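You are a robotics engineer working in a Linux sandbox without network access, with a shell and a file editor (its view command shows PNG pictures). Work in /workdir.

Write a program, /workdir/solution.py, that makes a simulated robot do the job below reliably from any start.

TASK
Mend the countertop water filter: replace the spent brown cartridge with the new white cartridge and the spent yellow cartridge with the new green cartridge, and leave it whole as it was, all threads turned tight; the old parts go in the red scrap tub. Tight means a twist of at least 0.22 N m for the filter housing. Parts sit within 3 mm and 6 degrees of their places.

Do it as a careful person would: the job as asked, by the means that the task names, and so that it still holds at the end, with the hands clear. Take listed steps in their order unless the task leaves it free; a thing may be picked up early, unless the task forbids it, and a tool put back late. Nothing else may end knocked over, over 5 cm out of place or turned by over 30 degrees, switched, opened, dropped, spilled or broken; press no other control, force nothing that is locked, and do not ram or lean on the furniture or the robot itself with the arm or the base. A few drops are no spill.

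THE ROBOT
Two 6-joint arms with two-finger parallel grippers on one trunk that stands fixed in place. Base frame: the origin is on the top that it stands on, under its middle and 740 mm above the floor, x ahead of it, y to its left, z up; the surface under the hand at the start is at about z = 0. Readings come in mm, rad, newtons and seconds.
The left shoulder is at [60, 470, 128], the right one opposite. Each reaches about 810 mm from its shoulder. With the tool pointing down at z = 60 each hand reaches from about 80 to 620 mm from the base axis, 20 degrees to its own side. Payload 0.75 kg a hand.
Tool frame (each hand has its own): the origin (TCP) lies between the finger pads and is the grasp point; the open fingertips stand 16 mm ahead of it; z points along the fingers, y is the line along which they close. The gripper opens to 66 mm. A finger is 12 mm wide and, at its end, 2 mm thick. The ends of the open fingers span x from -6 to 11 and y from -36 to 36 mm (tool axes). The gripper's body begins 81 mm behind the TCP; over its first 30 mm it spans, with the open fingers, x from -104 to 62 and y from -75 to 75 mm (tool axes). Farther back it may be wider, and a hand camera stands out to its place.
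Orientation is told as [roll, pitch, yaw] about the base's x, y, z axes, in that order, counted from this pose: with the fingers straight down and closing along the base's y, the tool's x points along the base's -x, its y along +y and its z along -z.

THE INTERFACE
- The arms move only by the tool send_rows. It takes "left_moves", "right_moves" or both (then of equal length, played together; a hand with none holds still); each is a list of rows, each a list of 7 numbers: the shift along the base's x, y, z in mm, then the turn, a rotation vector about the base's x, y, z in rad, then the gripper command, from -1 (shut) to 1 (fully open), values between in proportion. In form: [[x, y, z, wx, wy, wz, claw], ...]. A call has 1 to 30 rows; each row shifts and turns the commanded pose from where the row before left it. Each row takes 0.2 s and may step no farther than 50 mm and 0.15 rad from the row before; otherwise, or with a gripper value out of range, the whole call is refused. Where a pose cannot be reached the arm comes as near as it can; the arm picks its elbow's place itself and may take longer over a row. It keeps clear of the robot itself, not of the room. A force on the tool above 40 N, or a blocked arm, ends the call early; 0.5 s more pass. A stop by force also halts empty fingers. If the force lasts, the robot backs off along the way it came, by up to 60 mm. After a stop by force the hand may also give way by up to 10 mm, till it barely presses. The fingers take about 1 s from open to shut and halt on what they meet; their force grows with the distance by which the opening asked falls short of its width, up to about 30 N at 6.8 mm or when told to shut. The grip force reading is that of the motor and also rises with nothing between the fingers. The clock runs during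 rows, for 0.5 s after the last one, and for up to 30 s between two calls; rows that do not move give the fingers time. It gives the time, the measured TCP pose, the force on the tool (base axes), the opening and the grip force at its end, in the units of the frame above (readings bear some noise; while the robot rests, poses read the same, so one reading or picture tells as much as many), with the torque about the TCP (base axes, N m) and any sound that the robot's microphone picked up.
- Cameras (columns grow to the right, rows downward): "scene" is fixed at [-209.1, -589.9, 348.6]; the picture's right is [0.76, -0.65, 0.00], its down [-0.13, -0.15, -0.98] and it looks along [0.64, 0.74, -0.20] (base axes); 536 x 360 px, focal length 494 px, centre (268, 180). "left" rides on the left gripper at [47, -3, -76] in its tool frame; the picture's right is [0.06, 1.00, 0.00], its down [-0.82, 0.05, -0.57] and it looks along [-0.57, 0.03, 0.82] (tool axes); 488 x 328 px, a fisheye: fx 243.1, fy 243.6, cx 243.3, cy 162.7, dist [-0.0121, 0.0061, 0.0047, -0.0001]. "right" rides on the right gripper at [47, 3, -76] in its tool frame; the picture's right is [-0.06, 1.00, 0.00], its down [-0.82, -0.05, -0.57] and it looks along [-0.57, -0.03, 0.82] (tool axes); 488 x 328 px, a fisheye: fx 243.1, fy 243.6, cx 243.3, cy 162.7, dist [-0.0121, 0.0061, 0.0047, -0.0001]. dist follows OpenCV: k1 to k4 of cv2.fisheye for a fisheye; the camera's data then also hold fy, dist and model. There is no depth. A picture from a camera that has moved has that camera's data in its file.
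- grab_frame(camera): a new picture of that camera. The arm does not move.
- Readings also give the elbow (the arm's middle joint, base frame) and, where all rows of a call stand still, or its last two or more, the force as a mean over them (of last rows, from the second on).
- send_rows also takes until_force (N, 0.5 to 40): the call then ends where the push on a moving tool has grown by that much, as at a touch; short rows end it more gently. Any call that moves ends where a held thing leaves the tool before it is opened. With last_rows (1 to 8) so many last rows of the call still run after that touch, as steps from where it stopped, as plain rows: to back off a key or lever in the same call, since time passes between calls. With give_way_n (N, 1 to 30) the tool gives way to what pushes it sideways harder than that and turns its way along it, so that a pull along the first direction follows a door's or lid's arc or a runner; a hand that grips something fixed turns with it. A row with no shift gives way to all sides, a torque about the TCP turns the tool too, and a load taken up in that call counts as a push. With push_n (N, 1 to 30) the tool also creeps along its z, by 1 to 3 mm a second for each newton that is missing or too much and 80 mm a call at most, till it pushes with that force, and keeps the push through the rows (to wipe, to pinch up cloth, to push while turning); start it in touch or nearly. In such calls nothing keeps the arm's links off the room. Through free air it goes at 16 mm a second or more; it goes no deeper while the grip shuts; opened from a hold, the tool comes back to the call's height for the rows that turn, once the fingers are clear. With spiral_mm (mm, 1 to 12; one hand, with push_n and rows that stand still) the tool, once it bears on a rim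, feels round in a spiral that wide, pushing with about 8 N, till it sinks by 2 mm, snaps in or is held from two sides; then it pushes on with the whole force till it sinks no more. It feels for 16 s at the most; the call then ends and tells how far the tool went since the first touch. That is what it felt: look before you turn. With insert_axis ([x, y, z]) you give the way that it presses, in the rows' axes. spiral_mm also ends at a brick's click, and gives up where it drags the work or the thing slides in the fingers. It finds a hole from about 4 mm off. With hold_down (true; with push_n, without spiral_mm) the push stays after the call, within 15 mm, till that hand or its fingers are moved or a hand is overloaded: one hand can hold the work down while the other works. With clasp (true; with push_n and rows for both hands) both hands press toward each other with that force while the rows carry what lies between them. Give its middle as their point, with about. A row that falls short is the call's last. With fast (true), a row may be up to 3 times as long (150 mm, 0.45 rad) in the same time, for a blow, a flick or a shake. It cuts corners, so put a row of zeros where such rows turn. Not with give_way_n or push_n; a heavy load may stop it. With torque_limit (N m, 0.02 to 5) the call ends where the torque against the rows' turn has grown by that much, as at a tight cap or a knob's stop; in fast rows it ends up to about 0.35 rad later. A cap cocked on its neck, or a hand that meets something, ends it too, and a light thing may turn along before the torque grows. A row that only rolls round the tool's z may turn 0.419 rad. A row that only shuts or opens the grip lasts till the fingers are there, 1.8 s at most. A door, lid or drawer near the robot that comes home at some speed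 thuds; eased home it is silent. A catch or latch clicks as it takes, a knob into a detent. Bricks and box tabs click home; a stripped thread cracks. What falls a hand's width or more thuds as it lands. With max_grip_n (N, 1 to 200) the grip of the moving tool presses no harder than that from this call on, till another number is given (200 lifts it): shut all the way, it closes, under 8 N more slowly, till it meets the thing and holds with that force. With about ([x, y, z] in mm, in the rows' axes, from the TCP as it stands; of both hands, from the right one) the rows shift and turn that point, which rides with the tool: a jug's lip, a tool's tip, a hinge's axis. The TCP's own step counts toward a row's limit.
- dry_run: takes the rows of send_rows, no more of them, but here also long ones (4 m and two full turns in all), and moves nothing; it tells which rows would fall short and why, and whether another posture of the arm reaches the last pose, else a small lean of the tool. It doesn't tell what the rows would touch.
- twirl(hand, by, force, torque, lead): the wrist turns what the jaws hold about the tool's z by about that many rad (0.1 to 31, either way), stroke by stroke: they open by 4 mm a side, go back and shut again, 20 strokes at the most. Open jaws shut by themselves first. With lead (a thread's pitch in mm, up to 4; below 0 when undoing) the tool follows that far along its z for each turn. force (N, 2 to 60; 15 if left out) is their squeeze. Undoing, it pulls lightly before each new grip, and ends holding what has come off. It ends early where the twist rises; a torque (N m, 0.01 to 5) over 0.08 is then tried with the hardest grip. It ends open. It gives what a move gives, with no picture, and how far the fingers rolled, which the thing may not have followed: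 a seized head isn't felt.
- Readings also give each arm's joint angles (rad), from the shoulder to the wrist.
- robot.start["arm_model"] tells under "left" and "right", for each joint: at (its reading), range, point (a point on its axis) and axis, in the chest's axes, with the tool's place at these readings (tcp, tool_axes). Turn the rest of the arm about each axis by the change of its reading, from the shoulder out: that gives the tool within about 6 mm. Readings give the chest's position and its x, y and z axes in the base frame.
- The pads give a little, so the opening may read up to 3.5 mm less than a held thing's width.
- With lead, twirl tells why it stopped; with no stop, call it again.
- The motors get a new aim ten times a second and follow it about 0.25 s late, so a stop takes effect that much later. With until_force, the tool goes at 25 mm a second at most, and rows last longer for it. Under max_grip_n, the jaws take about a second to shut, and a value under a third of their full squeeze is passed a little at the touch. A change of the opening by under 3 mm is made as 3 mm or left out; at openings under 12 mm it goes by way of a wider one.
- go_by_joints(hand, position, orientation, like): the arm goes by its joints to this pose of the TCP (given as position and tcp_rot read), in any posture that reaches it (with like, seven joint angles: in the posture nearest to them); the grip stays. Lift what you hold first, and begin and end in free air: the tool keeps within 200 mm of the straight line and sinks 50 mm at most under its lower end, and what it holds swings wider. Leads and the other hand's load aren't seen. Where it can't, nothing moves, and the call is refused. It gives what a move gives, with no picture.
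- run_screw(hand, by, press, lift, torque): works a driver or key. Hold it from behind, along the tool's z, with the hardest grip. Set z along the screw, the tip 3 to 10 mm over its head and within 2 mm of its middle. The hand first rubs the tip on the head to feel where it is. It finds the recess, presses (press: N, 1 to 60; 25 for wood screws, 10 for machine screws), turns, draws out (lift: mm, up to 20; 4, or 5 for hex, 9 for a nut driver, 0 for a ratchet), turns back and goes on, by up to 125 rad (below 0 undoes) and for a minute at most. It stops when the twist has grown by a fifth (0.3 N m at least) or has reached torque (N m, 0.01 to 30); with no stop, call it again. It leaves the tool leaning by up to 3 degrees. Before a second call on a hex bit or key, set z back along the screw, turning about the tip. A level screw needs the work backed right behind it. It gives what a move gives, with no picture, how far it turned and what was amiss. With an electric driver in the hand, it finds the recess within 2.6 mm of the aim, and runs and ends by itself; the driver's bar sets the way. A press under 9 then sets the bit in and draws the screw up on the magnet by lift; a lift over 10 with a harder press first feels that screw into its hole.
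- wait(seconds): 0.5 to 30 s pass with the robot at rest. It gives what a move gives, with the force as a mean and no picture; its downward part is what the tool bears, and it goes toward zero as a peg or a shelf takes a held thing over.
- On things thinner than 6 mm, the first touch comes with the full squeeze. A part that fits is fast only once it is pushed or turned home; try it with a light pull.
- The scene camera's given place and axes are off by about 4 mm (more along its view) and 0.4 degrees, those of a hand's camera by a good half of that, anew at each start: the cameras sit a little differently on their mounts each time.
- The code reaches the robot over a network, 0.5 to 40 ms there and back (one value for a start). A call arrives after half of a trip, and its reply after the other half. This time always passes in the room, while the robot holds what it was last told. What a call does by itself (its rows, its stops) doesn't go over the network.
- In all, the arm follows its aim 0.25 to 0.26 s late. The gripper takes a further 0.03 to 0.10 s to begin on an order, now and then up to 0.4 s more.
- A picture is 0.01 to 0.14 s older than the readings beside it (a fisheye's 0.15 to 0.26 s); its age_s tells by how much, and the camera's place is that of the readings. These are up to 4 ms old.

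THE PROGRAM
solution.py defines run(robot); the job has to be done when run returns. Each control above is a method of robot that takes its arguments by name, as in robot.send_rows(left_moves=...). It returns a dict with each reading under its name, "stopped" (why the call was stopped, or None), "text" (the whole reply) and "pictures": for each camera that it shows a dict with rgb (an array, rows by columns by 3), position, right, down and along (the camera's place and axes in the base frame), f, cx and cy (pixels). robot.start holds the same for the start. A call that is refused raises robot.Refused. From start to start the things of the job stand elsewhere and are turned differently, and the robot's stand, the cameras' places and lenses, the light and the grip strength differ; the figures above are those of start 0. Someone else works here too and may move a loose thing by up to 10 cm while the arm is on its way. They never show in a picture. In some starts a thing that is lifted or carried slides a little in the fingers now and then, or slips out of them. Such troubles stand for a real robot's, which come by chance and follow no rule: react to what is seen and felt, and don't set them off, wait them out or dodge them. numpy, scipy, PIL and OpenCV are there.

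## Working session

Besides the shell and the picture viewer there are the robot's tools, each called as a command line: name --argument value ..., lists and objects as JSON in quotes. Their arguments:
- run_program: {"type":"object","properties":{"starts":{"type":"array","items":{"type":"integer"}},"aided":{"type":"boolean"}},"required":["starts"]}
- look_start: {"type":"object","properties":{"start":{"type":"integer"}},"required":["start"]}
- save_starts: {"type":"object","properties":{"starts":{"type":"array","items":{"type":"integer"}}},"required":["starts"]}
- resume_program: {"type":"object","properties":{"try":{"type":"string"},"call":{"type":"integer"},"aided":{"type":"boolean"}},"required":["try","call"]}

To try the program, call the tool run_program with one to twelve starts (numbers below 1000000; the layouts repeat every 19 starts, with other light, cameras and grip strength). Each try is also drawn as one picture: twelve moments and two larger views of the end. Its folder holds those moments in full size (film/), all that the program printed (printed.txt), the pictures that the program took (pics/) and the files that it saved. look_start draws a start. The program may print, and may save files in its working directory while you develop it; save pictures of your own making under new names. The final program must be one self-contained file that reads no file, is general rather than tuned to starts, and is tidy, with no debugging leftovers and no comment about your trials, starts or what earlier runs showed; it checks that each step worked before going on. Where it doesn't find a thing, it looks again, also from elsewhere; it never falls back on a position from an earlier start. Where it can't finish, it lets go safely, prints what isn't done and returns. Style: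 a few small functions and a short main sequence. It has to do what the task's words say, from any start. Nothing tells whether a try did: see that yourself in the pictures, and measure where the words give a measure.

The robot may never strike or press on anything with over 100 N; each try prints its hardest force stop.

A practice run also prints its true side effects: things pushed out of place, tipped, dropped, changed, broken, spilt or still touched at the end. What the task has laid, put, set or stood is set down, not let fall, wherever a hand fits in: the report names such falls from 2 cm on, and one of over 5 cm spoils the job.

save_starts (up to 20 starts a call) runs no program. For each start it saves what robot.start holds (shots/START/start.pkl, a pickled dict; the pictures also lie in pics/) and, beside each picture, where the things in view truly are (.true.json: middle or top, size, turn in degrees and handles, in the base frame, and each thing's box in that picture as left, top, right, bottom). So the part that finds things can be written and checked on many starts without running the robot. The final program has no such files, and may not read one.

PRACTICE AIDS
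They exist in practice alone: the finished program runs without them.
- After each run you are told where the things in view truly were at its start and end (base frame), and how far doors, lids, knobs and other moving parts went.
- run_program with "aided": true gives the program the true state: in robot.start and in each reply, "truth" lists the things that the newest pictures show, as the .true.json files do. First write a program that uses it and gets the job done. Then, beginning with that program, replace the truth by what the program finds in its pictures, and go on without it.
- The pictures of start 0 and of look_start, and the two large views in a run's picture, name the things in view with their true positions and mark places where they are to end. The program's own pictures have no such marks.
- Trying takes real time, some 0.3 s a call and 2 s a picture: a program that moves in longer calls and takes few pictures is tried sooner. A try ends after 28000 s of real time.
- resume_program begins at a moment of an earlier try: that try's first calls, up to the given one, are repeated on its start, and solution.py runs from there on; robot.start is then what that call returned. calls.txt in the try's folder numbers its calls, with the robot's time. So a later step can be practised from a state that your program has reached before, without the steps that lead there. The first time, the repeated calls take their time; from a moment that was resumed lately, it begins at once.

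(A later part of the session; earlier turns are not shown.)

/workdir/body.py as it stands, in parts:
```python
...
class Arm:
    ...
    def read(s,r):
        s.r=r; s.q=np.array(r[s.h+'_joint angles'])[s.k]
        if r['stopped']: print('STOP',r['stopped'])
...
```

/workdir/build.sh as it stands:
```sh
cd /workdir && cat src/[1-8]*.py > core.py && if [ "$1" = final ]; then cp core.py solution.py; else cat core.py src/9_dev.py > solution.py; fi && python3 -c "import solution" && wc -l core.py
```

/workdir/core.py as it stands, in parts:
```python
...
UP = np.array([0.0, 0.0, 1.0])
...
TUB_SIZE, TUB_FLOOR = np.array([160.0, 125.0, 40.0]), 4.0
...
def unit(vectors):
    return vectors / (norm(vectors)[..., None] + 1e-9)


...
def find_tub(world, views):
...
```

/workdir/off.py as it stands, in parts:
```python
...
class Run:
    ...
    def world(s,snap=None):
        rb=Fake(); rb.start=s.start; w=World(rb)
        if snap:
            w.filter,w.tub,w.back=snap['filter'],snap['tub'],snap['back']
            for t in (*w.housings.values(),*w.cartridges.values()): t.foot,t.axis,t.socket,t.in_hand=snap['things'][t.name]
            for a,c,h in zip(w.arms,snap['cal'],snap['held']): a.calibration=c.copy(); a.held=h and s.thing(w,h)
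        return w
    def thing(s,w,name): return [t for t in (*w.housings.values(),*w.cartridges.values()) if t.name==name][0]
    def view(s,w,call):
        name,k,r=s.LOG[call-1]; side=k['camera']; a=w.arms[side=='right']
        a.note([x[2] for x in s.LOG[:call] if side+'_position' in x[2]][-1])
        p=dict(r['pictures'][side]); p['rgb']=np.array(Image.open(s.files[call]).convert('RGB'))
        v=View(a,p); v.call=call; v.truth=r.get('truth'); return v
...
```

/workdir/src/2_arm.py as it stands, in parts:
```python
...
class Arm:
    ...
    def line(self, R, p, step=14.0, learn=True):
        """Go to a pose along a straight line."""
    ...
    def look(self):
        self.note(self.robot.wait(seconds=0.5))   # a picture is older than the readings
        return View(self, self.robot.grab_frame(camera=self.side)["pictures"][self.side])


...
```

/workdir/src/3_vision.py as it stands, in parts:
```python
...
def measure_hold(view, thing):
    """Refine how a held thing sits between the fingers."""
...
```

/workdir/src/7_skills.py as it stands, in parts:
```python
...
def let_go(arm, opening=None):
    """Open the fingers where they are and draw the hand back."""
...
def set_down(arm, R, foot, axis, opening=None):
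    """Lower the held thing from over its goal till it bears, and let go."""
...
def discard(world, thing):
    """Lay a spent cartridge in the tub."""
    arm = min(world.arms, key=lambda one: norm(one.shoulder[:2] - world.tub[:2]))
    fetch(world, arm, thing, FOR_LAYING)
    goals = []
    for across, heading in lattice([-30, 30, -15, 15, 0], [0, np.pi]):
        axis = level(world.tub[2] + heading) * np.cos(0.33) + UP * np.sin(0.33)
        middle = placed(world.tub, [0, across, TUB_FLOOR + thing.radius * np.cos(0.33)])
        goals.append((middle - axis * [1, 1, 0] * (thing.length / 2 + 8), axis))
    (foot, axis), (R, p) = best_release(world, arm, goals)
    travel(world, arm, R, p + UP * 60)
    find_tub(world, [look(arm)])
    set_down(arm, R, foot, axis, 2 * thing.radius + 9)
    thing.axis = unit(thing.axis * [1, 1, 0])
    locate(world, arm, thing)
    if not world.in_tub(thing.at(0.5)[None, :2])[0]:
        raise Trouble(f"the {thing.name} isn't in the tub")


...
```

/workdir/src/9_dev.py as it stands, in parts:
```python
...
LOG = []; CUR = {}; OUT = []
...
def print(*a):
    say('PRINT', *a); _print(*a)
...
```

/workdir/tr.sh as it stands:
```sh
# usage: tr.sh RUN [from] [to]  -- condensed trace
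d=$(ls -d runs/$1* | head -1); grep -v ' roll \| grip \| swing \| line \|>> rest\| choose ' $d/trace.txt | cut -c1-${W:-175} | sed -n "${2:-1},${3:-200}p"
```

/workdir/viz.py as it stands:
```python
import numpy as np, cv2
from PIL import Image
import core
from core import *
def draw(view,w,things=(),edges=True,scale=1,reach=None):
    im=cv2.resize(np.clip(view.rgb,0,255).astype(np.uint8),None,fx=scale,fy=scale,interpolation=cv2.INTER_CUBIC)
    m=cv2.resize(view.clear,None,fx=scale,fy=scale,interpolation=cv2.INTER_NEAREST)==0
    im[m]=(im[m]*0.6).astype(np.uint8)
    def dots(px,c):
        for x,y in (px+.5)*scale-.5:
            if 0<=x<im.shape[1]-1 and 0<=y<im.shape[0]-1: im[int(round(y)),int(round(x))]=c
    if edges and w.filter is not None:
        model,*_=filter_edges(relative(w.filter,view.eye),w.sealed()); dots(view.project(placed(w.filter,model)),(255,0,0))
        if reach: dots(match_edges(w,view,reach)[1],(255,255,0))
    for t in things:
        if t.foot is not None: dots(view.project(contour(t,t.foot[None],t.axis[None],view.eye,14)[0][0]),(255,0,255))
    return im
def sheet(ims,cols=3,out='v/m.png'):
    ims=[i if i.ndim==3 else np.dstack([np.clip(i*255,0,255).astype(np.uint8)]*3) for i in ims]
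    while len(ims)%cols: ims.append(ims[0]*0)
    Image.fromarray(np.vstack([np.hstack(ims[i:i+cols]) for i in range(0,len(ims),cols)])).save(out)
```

```bash
cd /workdir; sh tr.sh 010
```

```text
[0 t=0] >> survey 
[42 t=35]     align 6 True filter [349. -28.] 0.9 fit 271/0.90 err [-1. -8.]
[42 t=35]     align 6 True filter [354.1 -12.3] 0.7 fit 689/0.91 err [4.1 7.7]
[42 t=35]     align 6 True filter [354.7 -24.5] -0.4 fit 375/0.95 err [ 4.7 -4.5]
[42 t=35]     align 6 True filter [352.  -26.1] -0.5 fit 806/0.92 err [ 2.  -6.1]
[42 t=35]     align 12 True filter [349.4 -19.7] -0.0 fit 1493/0.91 err [-0.6  0.3]
[42 t=35]     tub 12 True 0.60 [414.  278.    1.3] [([419.0, 275.0, 20.0], -106.0)]
[58 t=71]     align 16 True filter [349.4 -18.1] -0.5 fit 2127/0.92 err [-0.6  1.9]
[73 t=97]     align 20 True filter [351.2 -18.3] -0.1 fit 2818/0.91 err [1.2 1.7]
[73 t=97]     tub 12 True 0.60 [418.  278.    1.3] [([419.0, 275.0, 20.0], -106.0)]
[73 t=97]     relocate white cartridge 12 450 True 0.59 est [222.  -15.7  47.5] tilt 0.0 err [-0.   0.3 -0.5] truetilt 0
[73 t=97]     relocate green cartridge 12 450 True 0.84 est [124.5  46.3  47.5] tilt 0.0 err [ 0.5  1.3 -0.5] truetilt 0
[73 t=97] >> open_housing left brown
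[79 t=120]     align 1 True filter [352.  -18.3] -0.1 fit 122/0.89 err [2.  1.7]
[80 t=121]        settle l 0 p [351.7  66.4 174.2] tip z 174.2 miss [-0.4 -0.3 -2.8] 0.3 F [0.3, -3.1, 3.7] T [0.04, 0.13, -0.02] j6 0.17 gap 66.1 
[81 t=122]        settle l 0 p [351.9  66.5 140.3] tip z 140.3 miss [-0.2 -0.2  1.3] 0.2 F [1.3, -3.0, 3.4] T [0.07, 0.15, -0.04] j6 0.17 gap 66.1 
[100 t=166]     hold housing of the brown cartridge 0.67 [-2.2  0.5 96.1] 1.6 gap 53.3 est [353.   67.7 201.7] tilt 2.1 err [ 2.   3.7 -0.3] truetilt 0
[100 t=166] >> park left
[104 t=173]     hold housing of the brown cartridge 0.68 [-1.1  0.9 95.7] 1.2 gap 53.3 est [201.4 142.7  99.9] tilt 1.1 err [ 1.4  2.7 -0.1] truetilt 2
[106 t=176]        shift l 1 p [201.1 144.1  98.6] tip z 2.9  F [0.8, -0.8, 3.7] T [0.11, 0.12, 0.04] j6 2.73 gap 53.3 
[107 t=177]        shift l 1 p [200.8 143.9  96.3] tip z 0.6  F [-0.8, 0.0, 6.6] T [0.32, 0.17, -0.01] j6 2.73 gap 53.3 
[108 t=178]        shift l 1 p [201.3 141.9  96.1] tip z 0.4  F [0.1, -0.8, 14.0] T [0.29, 0.48, -0.04] j6 2.73 gap 53.3 
[108 t=178] >> let_go left
[113 t=183]     relocate housing of the brown cartridge 1 20 True 0.69 est [202.1 141.7  56. ] tilt 0.0 err [1.1 1.7 0. ] truetilt 0
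[113 t=183] >> discard brown cartridge
[113 t=183] >> pick left brown cartridge
[119 t=191]     align 1 True filter [350.7 -17.8] -0.1 fit 125/0.93 err [0.7 2.2]
[121 t=193]        settle l 1 p [351.1  89.8 149. ] tip z 149.0 miss [ 0.2 -0.4  0.7] 0.5 F [-1.6, 0.8, 1.9] T [0.0, -0.13, 0.07] j6 1.97 gap 52.9 
[123 t=195]        settle l 1 p [351.6  67.2 118.5] tip z 118.5 miss [0.7 0.  0.5] 0.4 F [-4.2, 4.3, -0.5] T [-0.01, -0.09, 0.09] j6 1.94 gap 52.9 
[127 t=199]     hold brown cartridge 0.86 [-58.6   1.1  59.6] 42.6 gap 29.7 est [349.7  73.3 118.1] tilt 5.6 err [ 0.7  7.3 -1.9] truetilt 1
[132 t=208]     hold brown cartridge 0.80 [-56.6   1.3  55.7] 42.9 gap 29.7 est [418.7 281.8  96.7] tilt 71.4 err [-0.3  2.8  5.7] truetilt 65
[132 t=208]     tub 1 False 0.29 [418.  278.    1.3] [([419.0, 275.0, 20.0], -106.0)]
[134 t=212]        shift l 1 p [412.6 253.7  46.6] tip z 24.5  F [-0.3, -2.8, 5.8] T [0.21, 0.14, 0.01] j6 2.23 gap 29.7 
[135 t=213]        shift l 1 p [412.2 252.6  42.6] tip z 20.3  F [0.8, -3.6, 5.1] T [0.25, 0.11, 0.0] j6 2.24 gap 29.7 
[136 t=214]        shift l 1 p [412.3 252.6  37.2] tip z 15.0  F [1.0, -2.8, 6.3] T [0.2, 0.12, 0.0] j6 2.24 gap 29.5 
[137 t=215]        shift l 1 p [411.8 252.9  32.6] tip z 10.4  F [-0.3, -1.4, 4.8] T [0.14, 0.1, 0.01] j6 2.25 gap 29.5 
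[138 t=216]        shift l 1 p [412.  252.5  29.1] tip z 6.8  F [0.5, -2.3, 5.6] T [0.21, 0.14, -0.02] j6 2.25 gap 29.5 
[139 t=217]        shift l 1 p [412.7 252.1  26. ] tip z 3.7  F [-0.1, -3.2, 6.2] T [0.22, 0.1, 0.0] j6 2.26 gap 29.5 
[140 t=218]        shift l 1 p [412.6 252.7  21.5] tip z -0.6  F [-0.3, -2.5, 6.1] T [0.16, 0.16, -0.01] j6 2.26 gap 29.5 
[140 t=218] Traceback (most recent call last):
    try: _run(Proxy(robot))
         ~~~~^^^^^^^^^^^^^^
    discard(world, world.cartridges[spent])
    ~~~~~~~^^^^^^^^^^^^^^^^^^^^^^^^^^^^^^^^
    r = f(*a, **k)
    set_down(arm, R, foot, axis, 2 * thing.radius + 9)
    ~~~~~~~~^^^^^^^^^^^^^^^^^^^^^^^^^^^^^^^^^^^^^^^^^^
    raise Trouble(f"the {arm.held.name} doesn't come to rest where it should")
<run_path>.Trouble: the brown cartridge doesn't come to rest where it should
```

```bash
cd /workdir && python3 - <<'E'
s=open('src/7_skills.py').read()
s=s.replace('''    find_tub(world, [look(arm)])
    set_down(arm, R, foot, axis, 2 * thing.radius + 9)
    thing.axis = unit(thing.axis * [1, 1, 0])
''','''    find_tub(world, [look(arm)])
    arm.line(R, p * [1, 1, 0] + UP * (TUB_FLOOR + thing.radius + 7), 8.0, learn=False)   # it pivots till it lies
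    let_go(arm, 2 * thing.radius + 9)
    thing.axis = unit(thing.axis * [1, 1, 0])
''')
open('src/7_skills.py','w').write(s)
E
sh build.sh
```

```text
1201 core.py
```

run_program --starts '[0,16]' --aided true

```text
start 0: the program ran to its end; ended at 328 s after 236 calls; force stops 0; side effects: wf housing0 is still touched; picture: runs/011_start0/film.png
truly, at the start (base frame, mm): red seal middle [350.0, 65.0, 40.0], turned -90.0 degrees; white cartridge middle [222.0, -16.0, 48.0], turned -75.0 degrees; red seal middle [350.0, -20.0, 40.0], turned -90.0 degrees; black cartridge middle [350.0, -20.0, 86.0], turned -90.0 degrees; red seal middle [350.0, -105.0, 40.0], turned -90.0 degrees; green cartridge middle [124.0, 45.0, 48.0], turned 168.0 degrees; filter housing middle [350.0, 65.0, 98.0], turned -90.0 degrees; filter housing middle [350.0, -20.0, 98.0], turned -90.0 degrees; filter housing middle [350.0, -105.0, 98.0], turned -90.0 degrees; filter spout middle [350.0, -215.0, 125.0], turned -90.0 degrees; spent brown cartridge middle [350.0, 65.0, 86.0], turned -90.0 degrees; spent yellow cartridge middle [350.0, -105.0, 86.0], turned -90.0 degrees; red scrap tub top [419.0, 275.0, 4.0], turned -106.0 degrees; filter base middle [350.0, -41.0, 30.0], turned -90.0 degrees; seal board middle [490.0, -190.0, 13.0], turned -90.0 degrees; red scrap tub middle [419.0, 275.0, 20.0], turned -106.0 degrees
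truly, at the end (base frame, mm): red seal middle [350.0, 65.0, 40.0], turned -90.0 degrees; white cartridge middle [350.0, 65.0, 86.0], turned -60.0 degrees; red seal middle [350.0, -20.0, 40.0], turned -90.0 degrees; black cartridge middle [350.0, -20.0, 86.0], turned -90.0 degrees; red seal middle [350.0, -105.0, 40.0], turned -90.0 degrees; green cartridge middle [124.0, 45.0, 48.0], turned 168.0 degrees; filter housing middle [192.0, 191.0, 282.0], turned -178.0 degrees; filter housing middle [350.0, -20.0, 98.0], turned -90.0 degrees; filter housing middle [350.0, -105.0, 98.0], turned -90.0 degrees; filter spout middle [350.0, -214.0, 125.0], turned -90.0 degrees; spent brown cartridge middle [414.0, 279.0, 21.0], turned -16.0 degrees; spent yellow cartridge middle [350.0, -105.0, 86.0], turned -90.0 degrees; red scrap tub top [419.0, 275.0, 4.0], turned -106.0 degrees; red scrap tub middle [419.0, 275.0, 20.0], turned -106.0 degrees; filter base middle [350.0, -41.0, 30.0], turned -90.0 degrees; seal board middle [490.0, -190.0, 13.0], turned -90.0 degrees
depth -0.7808616198846039
t):
  File "solution.py", line 1276, in run
    try: _run(Proxy(robot))
         ~~~~^^^^^^^^^^^^^^
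  File "solution.py", line 1199, in run
    close_housing(world, arm, spent)
    ~~~~~~~~~~~~~^^^^^^^^^^^^^^^^^^^
  File "solution.py", line 1242, in g
    r = f(*a, **k)
  File "solution.py", line 1174, in close_housing
    bring_home(world, arm, key, [BASE_TOP + CARTRIDGE[1] + 10, NECK_TOP + 8])
    ~~~~~~~~~~^^^^^^^^^^^^^^^^^^^^^^^^^^^^^^^^^^^^^^^^^^^^^^^^^^^^^^^^^^^^^^^
  File "solution.py", line 1149, in bring_home
    arm.line(*over(height), 10.0)
    ~~~~~~~~^^^^^^^^^^^^^^^^^^^^^
  File "solution.py", line 1267, in g
    n = len(LOG); r = f(s, *a, **k); R, p = s.pose(); rp = s.reply
                      ~^^^^^^^^^^^^
  File "solution.py", line 229, in line
    raise Trouble(f"a place is out of the {self.side} arm's reach")
<run_path>.Trouble: a place is out of the left arm's reach

calls 236 time 327.7 cpu 21

start 16: the program ran to its end; ended at 413 s after 261 calls; force stops 0; side effects: none; picture: runs/011_start16/film.png
truly, at the start (base frame, mm): red seal middle [200.0, 65.0, 40.0], turned -90.0 degrees; white cartridge middle [-20.0, 189.0, 48.0], turned 129.0 degrees; red seal middle [200.0, -20.0, 40.0], turned -90.0 degrees; black cartridge middle [200.0, -20.0, 86.0], turned -90.0 degrees; red seal middle [200.0, -105.0, 40.0], turned -90.0 degrees; green cartridge middle [305.0, 65.0, 48.0], turned 40.0 degrees; filter housing middle [200.0, 65.0, 98.0], turned -90.0 degrees; filter housing middle [200.0, -20.0, 98.0], turned -90.0 degrees; filter housing middle [200.0, -105.0, 98.0], turned -90.0 degrees; filter spout middle [200.0, -215.0, 125.0], turned -90.0 degrees; spent brown cartridge middle [200.0, 65.0, 86.0], turned -90.0 degrees; spent yellow cartridge middle [200.0, -105.0, 86.0], turned -90.0 degrees; red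 scrap tub top [254.0, 285.0, 4.0], turned -80.0 degrees; leaflet middle [498.0, 83.0, 133.0], turned -92.0 degrees; seal board middle [340.0, -190.0, 13.0], turned -90.0 degrees; filter base middle [200.0, -41.0, 30.0], turned -90.0 degrees
truly, at the end (base frame, mm): red seal middle [203.0, 64.0, 40.0], turned -91.0 degrees; white cartridge middle [203.0, 64.0, 86.0], turned 158.0 degrees; red seal middle [202.0, -21.0, 40.0], turned -91.0 degrees; black cartridge middle [202.0, -21.0, 86.0], turned -91.0 degrees; red seal middle [201.0, -106.0, 40.0], turned -91.0 degrees; green cartridge middle [305.0, 65.0, 48.0], turned 40.0 degrees; filter housing middle [203.0, 64.0, 98.0], turned 103.0 degrees; filter housing middle [202.0, -21.0, 98.0], turned -91.0 degrees; filter housing middle [201.0, -106.0, 107.0], turned 129.0 degrees; filter spout middle [200.0, -215.0, 125.0], turned -91.0 degrees; spent brown cartridge middle [254.0, 294.0, 21.0], turned 5.0 degrees; spent yellow cartridge middle [201.0, -106.0, 86.0], turned -91.0 degrees; red scrap tub top [254.0, 285.0, 4.0], turned -80.0 degrees; filter base middle [202.0, -42.0, 30.0], turned -91.0 degrees; seal board middle [340.0, -190.0, 13.0], turned -90.0 degrees; red scrap tub middle [254.0, 285.0, 20.0], turned -80.0 degrees
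depth -1.2967505997407187
foot [208.7  62.9  55.2] 0
foot [210.6  63.5  51.8] 5.682
foot [211.1  63.8  49.4] 11.365
foot [209.3  64.2  45.9] 17.046
turned 19.158 stopped in row 8 (left hand): the torque grew by the amount asked; the commanded pose is now the measured one
^^^^^^^^
  File "solution.py", line 1242, in g
    r = f(*a, **k)
  File "solution.py", line 1110, in open_housing
    lift(arm, BASE_TOP + CARTRIDGE[1] + 10)
    ~~~~^^^^^^^^^^^^^^^^^^^^^^^^^^^^^^^^^^^
  File "solution.py", line 1014, in lift
    arm.line(R, p + UP * (height - (p + R @ arm.tip)[2]), 10.0)
    ~~~~~~~~^^^^^^^^^^^^^^^^^^^^^^^^^^^^^^^^^^^^^^^^^^^^^^^^^^^
  File "solution.py", line 1267, in g
    n = len(LOG); r = f(s, *a, **k); R, p = s.pose(); rp = s.reply
                      ~^^^^^^^^^^^^
  File "solution.py", line 230, in line
    self.follow(postures[1:], learn)
    ~~~~~~~~~~~^^^^^^^^^^^^^^^^^^^^^
  File "solution.py", line 208, in follow
    raise Trouble(f"the {self.side} arm was stopped: {self.reply['stopped']}")
<run_path>.Trouble: the right arm was stopped: stopped in row 13 (right hand): the held thing left the tool; the commanded pose is now the measured one

calls 261 time 413.2 cpu 18
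```

```bash
cd /workdir; sh tr.sh 011_start0 30 120
```

```text
[131 t=204]     hold brown cartridge 0.87 [-55.2   0.2  58.1] 42.4 gap 30.1 est [351.   73.4 117.8] tilt 6.2 err [ 3.   7.4 -1.2] truetilt 1
[136 t=213]     hold brown cartridge 0.82 [-53.3   0.4  54.4] 42.7 gap 30.1 est [420.2 281.5  97.8] tilt 71.1 err [1.2 1.5 4.8] truetilt 64
[136 t=213]     tub 1 False 0.29 [418.  278.    1.3] [([419.0, 275.0, 20.0], -106.0)]
[137 t=216] >> let_go left
[142 t=221]     relocate brown cartridge 1 20 True 0.73 est [414.7 279.7  20.5] tilt 90.0 err [ 0.7  0.7 -0.5] truetilt 90
[142 t=221] >> insert left white cartridge brown
[142 t=221] >> pick left white cartridge
[148 t=233]     relocate white cartridge 1 20 True 0.47 est [223.1 -15.1  47.5] tilt 0.0 err [ 1.1  0.9 -0.5] truetilt 0
[149 t=234]        settle l 0 p [223.4 -14.2 118. ] tip z 118.0 miss [ 0.3  1.  -0. ] 0.1 F [4.1, -16.0, 1.2] T [0.15, 0.11, -0.02] j6 2.57 gap 52.9 
[157 t=242]        settle l 7 p [222.9 -14.9  80.9] tip z 80.9 miss [-0.2  0.2  0.9] 0.4 F [2.1, -3.3, -2.8] T [-0.09, -0.09, 0.07] j6 2.57 gap 52.9 
[161 t=247]     hold white cartridge 0.48 [-2.7 -1.  88. ] 0.9 gap 30.4 est [222.3 -12.  114.3] tilt 1.3 err [ 3.3  2.  -6.7] truetilt 1
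[166 t=254]     hold white cartridge 0.64 [-1.3  0.3 80.9] -0.4 gap 30.4 est [350.1  67.  120.3] tilt 1.7 err [ 2.1  2.  -0.7] truetilt 1
[166 t=254]     align 1 True filter [351.9 -18.5] -0.0 fit 61/1.00 err [1.9 1.5]
[168 t=256]        settle l 1 p [351.7  64.3 144.7] tip z 63.8 miss [ 0.5 -0.3  0.8] 0.5 F [-0.9, 2.0, 0.3] T [0.11, 0.08, 0.06] j6 2.52 gap 30.4 
[170 t=257]     hold white cartridge 0.63 [-1.6  0.7 81. ] -0.8 gap 30.4 est [351.5  66.5 110.7] tilt 0.6 err [ 1.5  2.5 -1.3] truetilt 1
[170 t=257]     align 1 True filter [351.4 -18.4] -0.1 fit 56/1.00 err [1.4 1.6]
[178 t=265]        settle l 8 p [351.2  63.7 144.2] tip z 63.2 miss [-0.  -0.8  0.2] 0.6 F [-1.1, 2.2, 0.8] T [0.14, 0.06, 0.06] j6 2.52 gap 30.4 
[179 t=266]        shift l 1 p [350.8  63.6 134. ] tip z 53.0  F [3.0, -4.2, 3.8] T [0.19, 0.14, 0.08] j6 2.52 gap 30.4 
[180 t=267]        shift l 1 p [350.9  63.4 131.9] tip z 50.9  F [2.0, -1.5, 4.2] T [0.25, 0.19, 0.07] j6 2.52 gap 30.4 
[181 t=268]        shift l 1 p [351.2  63.7 128.6] tip z 47.6  F [1.4, -1.7, 3.8] T [0.22, 0.17, 0.1] j6 2.52 gap 30.4 
[182 t=270]        shift l 1 p [351.2  63.8 124.5] tip z 43.5  F [-0.4, -0.8, 3.7] T [0.27, 0.2, 0.09] j6 2.52 gap 30.4 
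[183 t=271]        shift l 1 p [351.3  63.6 120.8] tip z 39.8  F [0.2, 0.2, 4.2] T [0.25, 0.14, 0.11] j6 2.52 gap 30.4 
[184 t=272]        shift l 1 p [351.1  63.8 118.7] tip z 37.7  F [1.8, -4.2, 9.1] T [0.33, 0.23, 0.08] j6 2.52 gap 30.4 
[185 t=273]        shift l 1 p [351.   63.9 118.2] tip z 37.2  F [3.2, -3.2, 13.0] T [0.41, 0.35, 0.1] j6 2.52 gap 30.4 
[185 t=273] PRINT depth -0.7808616198846039
[185 t=273] >> let_go left
[190 t=279]     align 1 True filter [351.5 -18.6] -0.1 fit 73/0.97 err [1.5 1.4]
[190 t=279] >> close_housing left brown
[190 t=279] >> pick left housing of the brown cartridge
[194 t=284]     relocate housing of the brown cartridge 1 20 True 0.72 est [202.9 146.3  56. ] tilt 0.0 err [1.9 0.3 0. ] truetilt 0
[196 t=286]        settle l 1 p [202.3 145.9 133.3] tip z 133.3 miss [-0.6 -0.3 -1.7] 0.1 F [-2.7, 5.9, -2.1] T [-0.13, -0.07, 0.09] j6 2.47 gap 66.1 
[197 t=287]        settle l 0 p [202.8 146.5  98.1] tip z 98.1 miss [-0.1  0.2  1.1] 0.2 F [0.0, -0.1, 2.7] T [0.09, 0.1, -0.1] j6 2.47 gap 66.1 
[201 t=293]     hold housing of the brown cartridge 0.65 [ 0.9  0.6 97.5] -0.4 gap 52.4 est [203.  147.4 131.3] tilt 0.4 err [ 2.   0.4 -0.7] truetilt 0
[206 t=300]     hold housing of the brown cartridge 0.78 [-2.7  0.9 97.8] 0.8 gap 52.4 est [351.5  68.4 187.8] tilt 1.7 err [ 2.5  3.4 -1.2] truetilt 1
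[206 t=300]     align 1 True filter [351.7 -18.6] -0.0 fit 55/1.00 err [1.7 1.4]
[215 t=309]        settle l 8 p [353.   66.5 244.2] tip z 146.3 miss [1.8 1.  3.3] 0.5 F [7.4, -8.4, 4.2] T [0.08, 0.15, -0.06] j6 2.26 gap 52.4 
[217 t=310]     hold housing of the brown cartridge 0.82 [ 1.3 -0.1 97.8] -2.0 gap 52.4 est [352.9  66.6 201.8] tilt 3.1 err [ 2.9  2.6 -1.2] truetilt 1
[217 t=310]     align 1 False filter [351.6 -17.9] 0.1 fit 49/0.98 err [1.6 2.1]
[221 t=317]     hold housing of the brown cartridge 0.64 [-3.   0.9 98.3] 0.8 gap 52.4 est [196.5 194.2 281.2] tilt 0.2 err [ 2.5  3.2 -0.8] truetilt 1
[224 t=319]     hold housing of the brown cartridge 0.71 [ -3.1   1.  100.5] 1.7 gap 52.4 est [198.4 193.1 278.7] tilt 1.8 err [ 3.4  2.1 -3.3] truetilt 1
[227 t=321]     hold housing of the brown cartridge 0.71 [-0.1  0.6 97.1] -1.0 gap 52.4 est [198.4 191.2 282.1] tilt 0.6 err [3.4 2.2 0.1] truetilt 1
[230 t=323]     hold housing of the brown cartridge 0.69 [-1.5  0.4 97.7] -0.1 gap 52.4 est [197.1 189.6 281.7] tilt 1.1 err [ 3.1  1.6 -0.3] truetilt 1
[233 t=326]     hold housing of the brown cartridge 0.53 [-1.7  0.7 98.3] -0.4 gap 52.4 est [194.  190.7 280.7] tilt 1.1 err [ 2.   0.7 -1.3] truetilt 1
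[236 t=328]     hold housing of the brown cartridge 0.71 [-0.4  1.2 98.4] -1.3 gap 52.4 est [193.8 192.3 280.6] tilt 2.1 err [ 1.8  1.3 -1.4] truetilt 1
[236 t=328]     align 6 True filter [351.9 -19.7] 0.2 fit 207/0.93 err [1.9 0.3]
[236 t=328]     align 6 True filter [351.5 -18.9] 0.1 fit 455/0.93 err [1.5 1.1]
[236 t=328] Traceback (most recent call last):
    try: _run(Proxy(robot))
         ~~~~^^^^^^^^^^^^^^
    close_housing(world, arm, spent)
    ~~~~~~~~~~~~~^^^^^^^^^^^^^^^^^^^
    r = f(*a, **k)
    bring_home(world, arm, key, [BASE_TOP + CARTRIDGE[1] + 10, NECK_TOP + 8])
    ~~~~~~~~~~^^^^^^^^^^^^^^^^^^^^^^^^^^^^^^^^^^^^^^^^^^^^^^^^^^^^^^^^^^^^^^^
    arm.line(*over(height), 10.0)
    ~~~~~~~~^^^^^^^^^^^^^^^^^^^^^
    n = len(LOG); r = f(s, *a, **k); R, p = s.pose(); rp = s.reply
                      ~^^^^^^^^^^^^
    raise Trouble(f"a place is out of the {self.side} arm's reach")
<run_path>.Trouble: a place is out of the left arm's reach
```

```bash
cd /workdir && grep -n 'close_housing' runs/011_start16/trace.txt | head -1; awk '/>> close_housing/{f=1} f' runs/011_start16/trace.txt | grep -v 'choose\|swing' | cut -c1-185 | head -85
```

```text
154:[178 t=272] >> close_housing left brown
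[178 t=272] >> close_housing left brown
[178 t=272] >> pick left housing of the brown cartridge
[178 t=272] >> rest right
[179 t=273]        grip l 1 p [207.   63.5 178.4] tip z 178.4  F [-0.1, 3.0, -5.1] T [-0.12, 0.06, -0.13] j6 2.58 gap 66.0 
[182 t=277]     relocate housing of the brown cartridge 1 20 True 0.63 est [106.8 203.2  56. ] tilt 0.0 err [6.8 0.2 0. ] truetilt 0
[183 t=278]        line l 1 p [105.3 202.8 136.9] tip z 136.9 miss [-1.5 -0.3  1.9] 0.7 F [-1.1, -0.5, 3.8] T [0.13, 0.03, 0.04] j6 2.48 gap 66.0 
[184 t=279]        settle l 1 p [106.8 203.3 136.4] tip z 136.4 miss [-0.   0.1  1.4] 0.7 F [-0.8, -0.5, 3.5] T [0.1, 0.09, 0.11] j6 2.48 gap 66.0 
[185 t=280]        line l 1 p [106.8 203.1  97.2] tip z 97.2 miss [-0.  -0.1  0.2] 0.3 F [-1.2, -1.9, 3.3] T [0.08, -0.02, 0.01] j6 2.48 gap 66.0 
[185 t=280]        settle l 0 p [106.8 203.1  97.2] tip z 97.2 miss [-0.  -0.1  0.2] 0.3 F [-1.2, -1.9, 3.3] T [0.08, -0.02, 0.01] j6 2.48 gap 66.0 
[186 t=282]        grip l 1 p [106.4 203.4  97. ] tip z 97.0  F [0.9, -4.8, 7.5] T [0.41, 0.12, -0.17] j6 2.48 gap 52.4 
[187 t=284]        line l 1 p [106.8 204.  171.6] tip z 74.6 miss [ 0.3  1.4 -0.4] 0.5 F [0.2, 0.4, -6.1] T [-0.12, 0.05, -0.05] j6 2.48 gap 52.4 
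[189 t=286]     hold housing of the brown cartridge 0.66 [ 1.  -0.3 95.8] -0.4 gap 52.4 est [106.4 204.5 131.8] tilt 0.4 err [6.4 1.5 0.8] truetilt 0
[190 t=288]        line l 1 p [107.2 204.4 264.3] tip z 168.5 miss [ 0.6  0.1 -1.6] 0.1 F [-1.3, 6.9, -6.5] T [-0.11, 0.05, -0.05] j6 2.48 gap 52.4 
[192 t=292]        line l 1 p [207.4  67.  232.7] tip z 136.9 miss [-0.2  0.6 -6.1] 0.8 F [4.3, -14.1, 3.4] T [0.11, -0.01, -0.04] j6 2.30 gap 52.4 
[194 t=293]     hold housing of the brown cartridge 0.72 [-4.1 -0.5 95.8] 2.8 gap 52.4 est [208.2  68.9 192.9] tilt 3.9 err [7.2 1.9 0.9] truetilt 1
[194 t=293]     align 1 True filter [207.8 -16.7] 0.1 fit 59/1.00 err [7.8 3.3]
[195 t=294]        line l 1 p [207.5  68.2 239.6] tip z 143.7 miss [-0.5 -1.   0.7] 0.3 F [4.3, -12.3, 3.9] T [0.1, -0.04, 0.09] j6 2.29 gap 52.4 
[202 t=300]        settle l 7 p [208.3  69.  240.1] tip z 144.2 miss [ 0.5 -0.4  1.2] 0.3 F [2.2, -8.1, 1.3] T [0.11, 0.11, -0.07] j6 2.29 gap 52.4 
[204 t=302]     hold housing of the brown cartridge 0.74 [-3.3  0.1 95.8] 2.1 gap 52.4 est [208.2  68.1 200.2] tilt 1.1 err [7.2 2.1 1.2] truetilt 3
[204 t=302]     align 1 True filter [207.  -16.9] 0.2 fit 54/0.98 err [7.  3.1]
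[205 t=305]        line l 1 p [206.6  68.6 160.3] tip z 64.4 miss [ 0.8 -0.4  1.4] 0.3 F [0.9, -0.3, 2.2] T [0.08, 0.07, 0.0] j6 2.28 gap 52.4 
[207 t=306]        settle l 2 p [206.7  68.6 159.8] tip z 64.0 miss [ 0.7 -0.3  1. ] 0.2 F [-0.3, 1.7, 1.3] T [0.07, 0.08, -0.01] j6 2.28 gap 52.4 
[209 t=308]     hold housing of the brown cartridge 0.80 [ 0.8 -0.1 96.3] -0.7 gap 52.4 est [206.8  66.5 119.6] tilt 2.9 err [6.8 0.5 0.6] truetilt 3
[209 t=308]     align 1 True filter [207.7 -17.4] 0.3 fit 52/1.00 err [7.7 2.6]
[210 t=308]        line l 1 p [205.3  68.1 159.1] tip z 62.8 miss [-1.2  0.2 -0.2] 0.2 F [-2.6, 10.9, -4.8] T [-0.09, 0.02, -0.1] j6 2.32 gap 52.4 
[211 t=310]        settle l 2 p [206.1  67.7 158.3] tip z 62.0 miss [-0.2 -0.2 -1. ] 0.1 F [-1.3, 4.8, -0.9] T [0.07, 0.08, 0.06] j6 2.32 gap 52.4 
[212 t=311]        shift l 1 p [207.1  64.8 154.7] tip z 58.4  F [1.1, -1.2, 2.8] T [0.09, 0.07, 0.1] j6 2.32 gap 52.4 
[213 t=312]        shift l 1 p [207.   64.9 151.7] tip z 55.5  F [0.8, -1.6, 5.9] T [0.17, 0.18, 0.07] j6 2.32 gap 52.4 
[214 t=313]        shift l 1 p [207.1  64.7 151.4] tip z 55.2  F [1.6, -4.2, 12.3] T [0.47, 0.33, 0.05] j6 2.32 gap 52.4 
[214 t=313] PRINT foot [208.7  62.9  55.2] 0
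[215 t=314]        grip l 1 p [207.6  64.4 147.3] tip z 147.3  F [1.5, -1.4, 3.7] T [0.09, 0.11, 0.11] j6 2.32 gap 66.0 
[216 t=315]        roll l 1 p [207.8  64.9 146.5] tip z 146.5  F [-0.8, 2.3, 1.5] T [-0.12, 0.02, -0.06] j6 2.85 gap 66.0 True
[217 t=316]        grip l 1 p [206.5  64.9 146. ] tip z 146.0  F [-2.0, 2.3, 2.4] T [-0.08, -0.21, 0.02] j6 2.85 gap 52.5 
[218 t=320]        roll l 1 p [208.1  65.6 142.8] tip z 51.8  F [0.6, -0.5, 2.5] T [-0.4, 0.53, 0.13] j6 -2.83 gap 52.4 True
[218 t=320] PRINT foot [210.6  63.5  51.8] 5.682
[219 t=321]        grip l 1 p [207.8  66.1 142.8] tip z 142.8  F [0.5, 0.9, 1.6] T [-0.13, -0.01, 0.12] j6 -2.84 gap 66.0 
[220 t=325]        roll l 1 p [207.5  65.9 142. ] tip z 142.0  F [0.4, 2.1, 1.2] T [0.07, 0.04, -0.08] j6 2.84 gap 66.0 True
[221 t=327]        grip l 1 p [207.3  66.4 141.4] tip z 141.4  F [1.2, -2.2, 3.9] T [0.12, 0.26, -0.09] j6 2.85 gap 52.9 
[222 t=330]        roll l 1 p [207.7  66.3 139. ] tip z 49.4  F [0.6, 4.7, -0.2] T [-0.44, 0.48, 0.12] j6 -2.84 gap 52.9 True
[222 t=330] PRINT foot [211.1  63.8  49.4] 11.365
[223 t=332]        grip l 1 p [207.8  66.  138.5] tip z 138.5  F [2.8, -4.7, 2.3] T [0.03, 0.09, 0.02] j6 -2.85 gap 65.8 
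[224 t=335]        roll l 1 p [206.9  65.6 138.5] tip z 138.5  F [1.8, -2.5, 2.3] T [0.11, -0.03, -0.11] j6 2.84 gap 65.8 True
[225 t=337]        grip l 1 p [206.7  65.5 138.5] tip z 138.5  F [0.9, -2.2, 4.3] T [0.16, 0.03, -0.1] j6 2.85 gap 52.5 
[226 t=341]        roll l 1 p [207.1  65.8 135.1] tip z 45.9  F [-0.1, 4.2, 0.6] T [-0.38, 0.54, 0.14] j6 -2.83 gap 52.4 True
[226 t=341] PRINT foot [209.3  64.2  45.9] 17.046
[227 t=343]        grip l 1 p [207.5  67.2 135.1] tip z 135.1  F [0.0, 2.0, -0.4] T [-0.1, -0.02, 0.02] j6 -2.84 gap 66.0 
[228 t=346]        roll l 1 p [207.7  66.4 135.1] tip z 135.1  F [0.2, -0.5, 1.2] T [0.11, -0.02, -0.11] j6 2.84 gap 66.0 True
[229 t=348]        grip l 1 p [207.1  65.7 135.1] tip z 135.1  F [1.7, -2.4, 4.3] T [0.16, 0.35, -0.07] j6 2.85 gap 53.0 
[230 t=350]    ! send_rows stopped in row 8 (left hand): the torque grew by the amount asked; the commanded pose is now the measured one stopped in row 8 (left hand): the torque grew by
[230 t=350]        roll l 1 p [197.7  72.9 132.7] tip z 43.5  F [-2.7, 2.3, 2.8] T [-0.29, 0.03, -0.43] j6 0.73 gap 49.0 False
[230 t=350] PRINT turned 19.158 stopped in row 8 (left hand): the torque grew by the amount asked; the commanded pose is now the measured one
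[230 t=350] >> let_go left
[232 t=352]        grip l 1 p [201.6  67.3 134.1] tip z 134.1  F [1.2, -0.6, -3.7] T [0.09, 0.1, -0.05] j6 0.75 gap 65.6 
[233 t=354]        line l 1 p [205.1  64.  207.4] tip z 207.4 miss [ 7.4 -6.5  9.7] 3.0 F [-0.9, 3.5, -5.0] T [-0.08, -0.08, -0.08] j6 0.75 gap 65.6 
[235 t=355]     align 1 True filter [208.3 -19. ] -0.4 fit 153/0.99 err [6.3 2. ]
[235 t=355] >> open_housing right yellow
[235 t=355] >> rest left
[237 t=362]        line l 1 p [258.8 423.6 291.2] tip z 291.2 miss [-1.3  0.6  1.2] 0.2 F [-0.2, -1.5, 4.4] T [-0.07, -0.09, 0.07] j6 0.26 gap 65.6 
[238 t=363]        grip r 1 p [ 258.5 -425.9  288.5] tip z 288.5  F [-0.6, 0.1, 0.3] T [0.04, 0.02, -0.02] j6 0.16 gap 66.0 
[241 t=368]     align 1 True filter [207.6 -17.7] -0.5 fit 137/0.97 err [5.6 3.3]
[242 t=370]        line r 1 p [ 207.6 -103.6  175.2] tip z 175.2 miss [ 0.7 -0.8 -1.8] 0.4 F [1.1, 1.9, 5.2] T [-0.13, 0.03, 0.15] j6 0.32 gap 66.0 
[242 t=370]        settle r 0 p [ 207.6 -103.6  175.2] tip z 175.2 miss [ 0.7 -0.8 -1.8] 0.4 F [1.1, 1.9, 5.2] T [-0.13, 0.03, 0.15] j6 0.32 gap 66.0 
[243 t=371]        line r 1 p [ 207.8 -103.2  139.9] tip z 139.9 miss [ 0.8 -0.4  0.9] 0.3 F [0.5, 1.7, 3.9] T [-0.13, 0.07, 0.11] j6 0.33 gap 66.0 
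[244 t=372]        settle r 1 p [ 206.3 -102.7  138.7] tip z 138.7 miss [-0.7  0.1 -0.3] 0.2 F [1.3, 2.2, 4.2] T [-0.14, -0.02, 0.0] j6 0.33 gap 66.0 
[245 t=373]        grip r 1 p [ 206.3 -102.7  138.7] tip z 138.7  F [0.2, 3.0, 2.9] T [-0.12, 0.0, 0.06] j6 0.33 gap 66.0 
[246 t=375]        roll r 1 p [ 206.8 -102.4  137.3] tip z 137.3  F [1.0, 1.2, 2.6] T [-0.06, 0.11, 0.1] j6 2.84 gap 66.0 True
[247 t=376]        grip r 1 p [ 206.8 -102.4  137.3] tip z 137.3  F [1.1, 3.1, 3.7] T [-0.14, -0.06, 0.01] j6 2.85 gap 52.4 
[248 t=380]        roll r 1 p [ 206.5 -102.5  139.9] tip z 44.5  F [-1.2, -3.6, 1.0] T [0.2, -0.15, -0.2] j6 -2.84 gap 52.4 True
[249 t=381]        grip r 1 p [ 206.3 -102.6  139.9] tip z 139.9  F [0.1, 0.4, 1.6] T [0.06, -0.13, -0.11] j6 -2.84 gap 66.0 
[250 t=385]        roll r 1 p [ 206.  -102.3  139.9] tip z 139.9  F [2.7, 2.5, 2.4] T [-0.12, 0.09, 0.07] j6 2.84 gap 66.0 True
[251 t=386]        grip r 1 p [ 206.8 -102.6  139.9] tip z 139.9  F [1.6, 1.5, 1.8] T [-0.11, -0.28, -0.03] j6 2.85 gap 53.0 
[252 t=390]        roll r 1 p [ 206.7 -102.2  142.7] tip z 47.4  F [1.0, 0.1, 2.0] T [0.26, -0.1, -0.16] j6 -2.83 gap 53.0 True
[253 t=391]        grip r 1 p [ 205.8 -102.8  142.7] tip z 142.7  F [-0.3, 1.4, 1.5] T [-0.11, -0.02, -0.1] j6 -2.84 gap 66.0 
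[254 t=395]        roll r 1 p [ 205.6 -102.4  142.1] tip z 142.1  F [2.0, 6.3, 3.2] T [-0.11, -0.02, 0.12] j6 2.84 gap 66.0 True
[255 t=396]        grip r 1 p [ 206.5 -102.7  142.1] tip z 142.1  F [2.0, 2.5, 1.2] T [-0.15, 0.13, 0.03] j6 2.85 gap 52.4 
[256 t=400]        roll r 1 p [ 206.8 -102.8  144.9] tip z 50.2  F [-0.7, -2.0, -1.7] T [0.24, -0.28, -0.16] j6 -2.83 gap 52.4 True
[257 t=401]        grip r 1 p [ 205.8 -103.9  145. ] tip z 145.0  F [-3.1, -4.6, -1.9] T [0.08, -0.15, -0.11] j6 -2.85 gap 66.0 
[258 t=405]        roll r 1 p [ 204.9 -103.1  144.9] tip z 144.9  F [-0.8, -0.6, 0.1] T [0.09, -0.1, 0.14] j6 2.83 gap 66.0 True
[259 t=406]        grip r 1 p [ 207.1 -103.9  144.2] tip z 144.2  F [-0.2, -2.5, 0.0] T [0.01, -0.25, 0.0] j6 2.85 gap 53.0 
[260 t=410]        roll r 1 p [ 206.1 -103.1  145.8] tip z 51.9  F [-0.8, -2.3, -4.5] T [0.35, -0.16, -0.1] j6 -2.84 gap 53.0 True
[261 t=413]    ! send_rows stopped in row 13 (right hand): the held thing left the tool; the commanded pose is now the measured one stopped in row 13 (right hand): the held thing left t
[261 t=413] Traceback (most recent call last):
  File "solution.py", line 1276, in run
    try: _run(Proxy(robot))
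         ~~~~^^^^^^^^^^^^^^
```

```bash
cd /workdir && cat > t4.py <<'E'
from off import *
ims=[]
for rn in sys.argv[2:]:
    r=Run(rn)
    for sn in r.SNAP:
        if sn['kind']=='hold' and sys.argv[1] in sn['thing']:
            w=r.world(sn); v=r.view(w,sn['views'][0]); t=r.thing(w,sn['thing'])
            s=measure_hold(v,t); im=draw(v,w,[t],edges=False,scale=2)[:520,308:668]
            cv2.putText(im,f"{v.call} {t.in_hand[0]} {np.degrees(np.arctan2(t.in_hand[1][0],-t.in_hand[1][2])):.1f}",(3,510),0,.55,(255,255,0)); ims.append(im)
print(len(ims)); sheet(ims[:12],4)
E
python3 t4.py housing 011_start16 011_start0; python3 -c "
from off import *
r=Run('011_start16'); print(r.LOG[-1][2]['text'][:1200]); print(np.array(r.LOG[-1][1]['right_moves']).round(2)[:,:3].T)"
```

```text
17
time_s: 413.2
left_position: [252.2, 423.3, 287.0]
left_tcp_rot: [-0.013, 0.045, 0.037]
left_force: [0.1, -0.1, 0.4]
left_ft_torque: [0.02, 0.02, 0.04]
left_finger_gap: 65.6
left_gripper_force: 0.1
left_joint angles: [0.216, -0.483, 0.0, 1.836, 0.024, 1.833, 0.258]
left_elbow: [-25.0, 489.1, 421.0]
right_position: [207.1, -107.8, 235.6]
right_tcp_rot: [0.054, -0.028, -2.236]
right_force: [-0.2, 2.4, 1.9]
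right_ft_torque: [-0.11, -0.04, -0.08]
right_finger_gap: 0.0
right_gripper_force: 25.6
right_joint angles: [1.208, 0.136, 0.0, 1.375, -0.044, 1.672, -2.847]
right_elbow: [95.0, -377.1, 417.2]
right joints allow a turn about the tool's z of: [5.76, -0.175]
chest position: [-0.0, 0.0, 128.0]
chest axes: [[1.0, 0.0, 0.0], [0.0, 1.0, 0.0], [0.0, 0.0, 1.0]]
stopped in row 13 (right hand): the held thing left the tool; the commanded pose is now the measured one
[[ 1.5 -0.1 -0.1 -0.1 -0.1 -0.1 -0.  -0.2 -0.1 -0.1 -0.1 -0.1  0. ]
 [ 3.9 -0.2 -0.2 -0.3 -0.3 -0.3 -0.1 -0.5 -0.2 -0.2 -0.3 -0.3  0. ]
 [ 8.8  6.3  7.1  8.1  8.9  9.4  8.5  9.8  7.9  7.2  6.5  6.2  0. ]]
```

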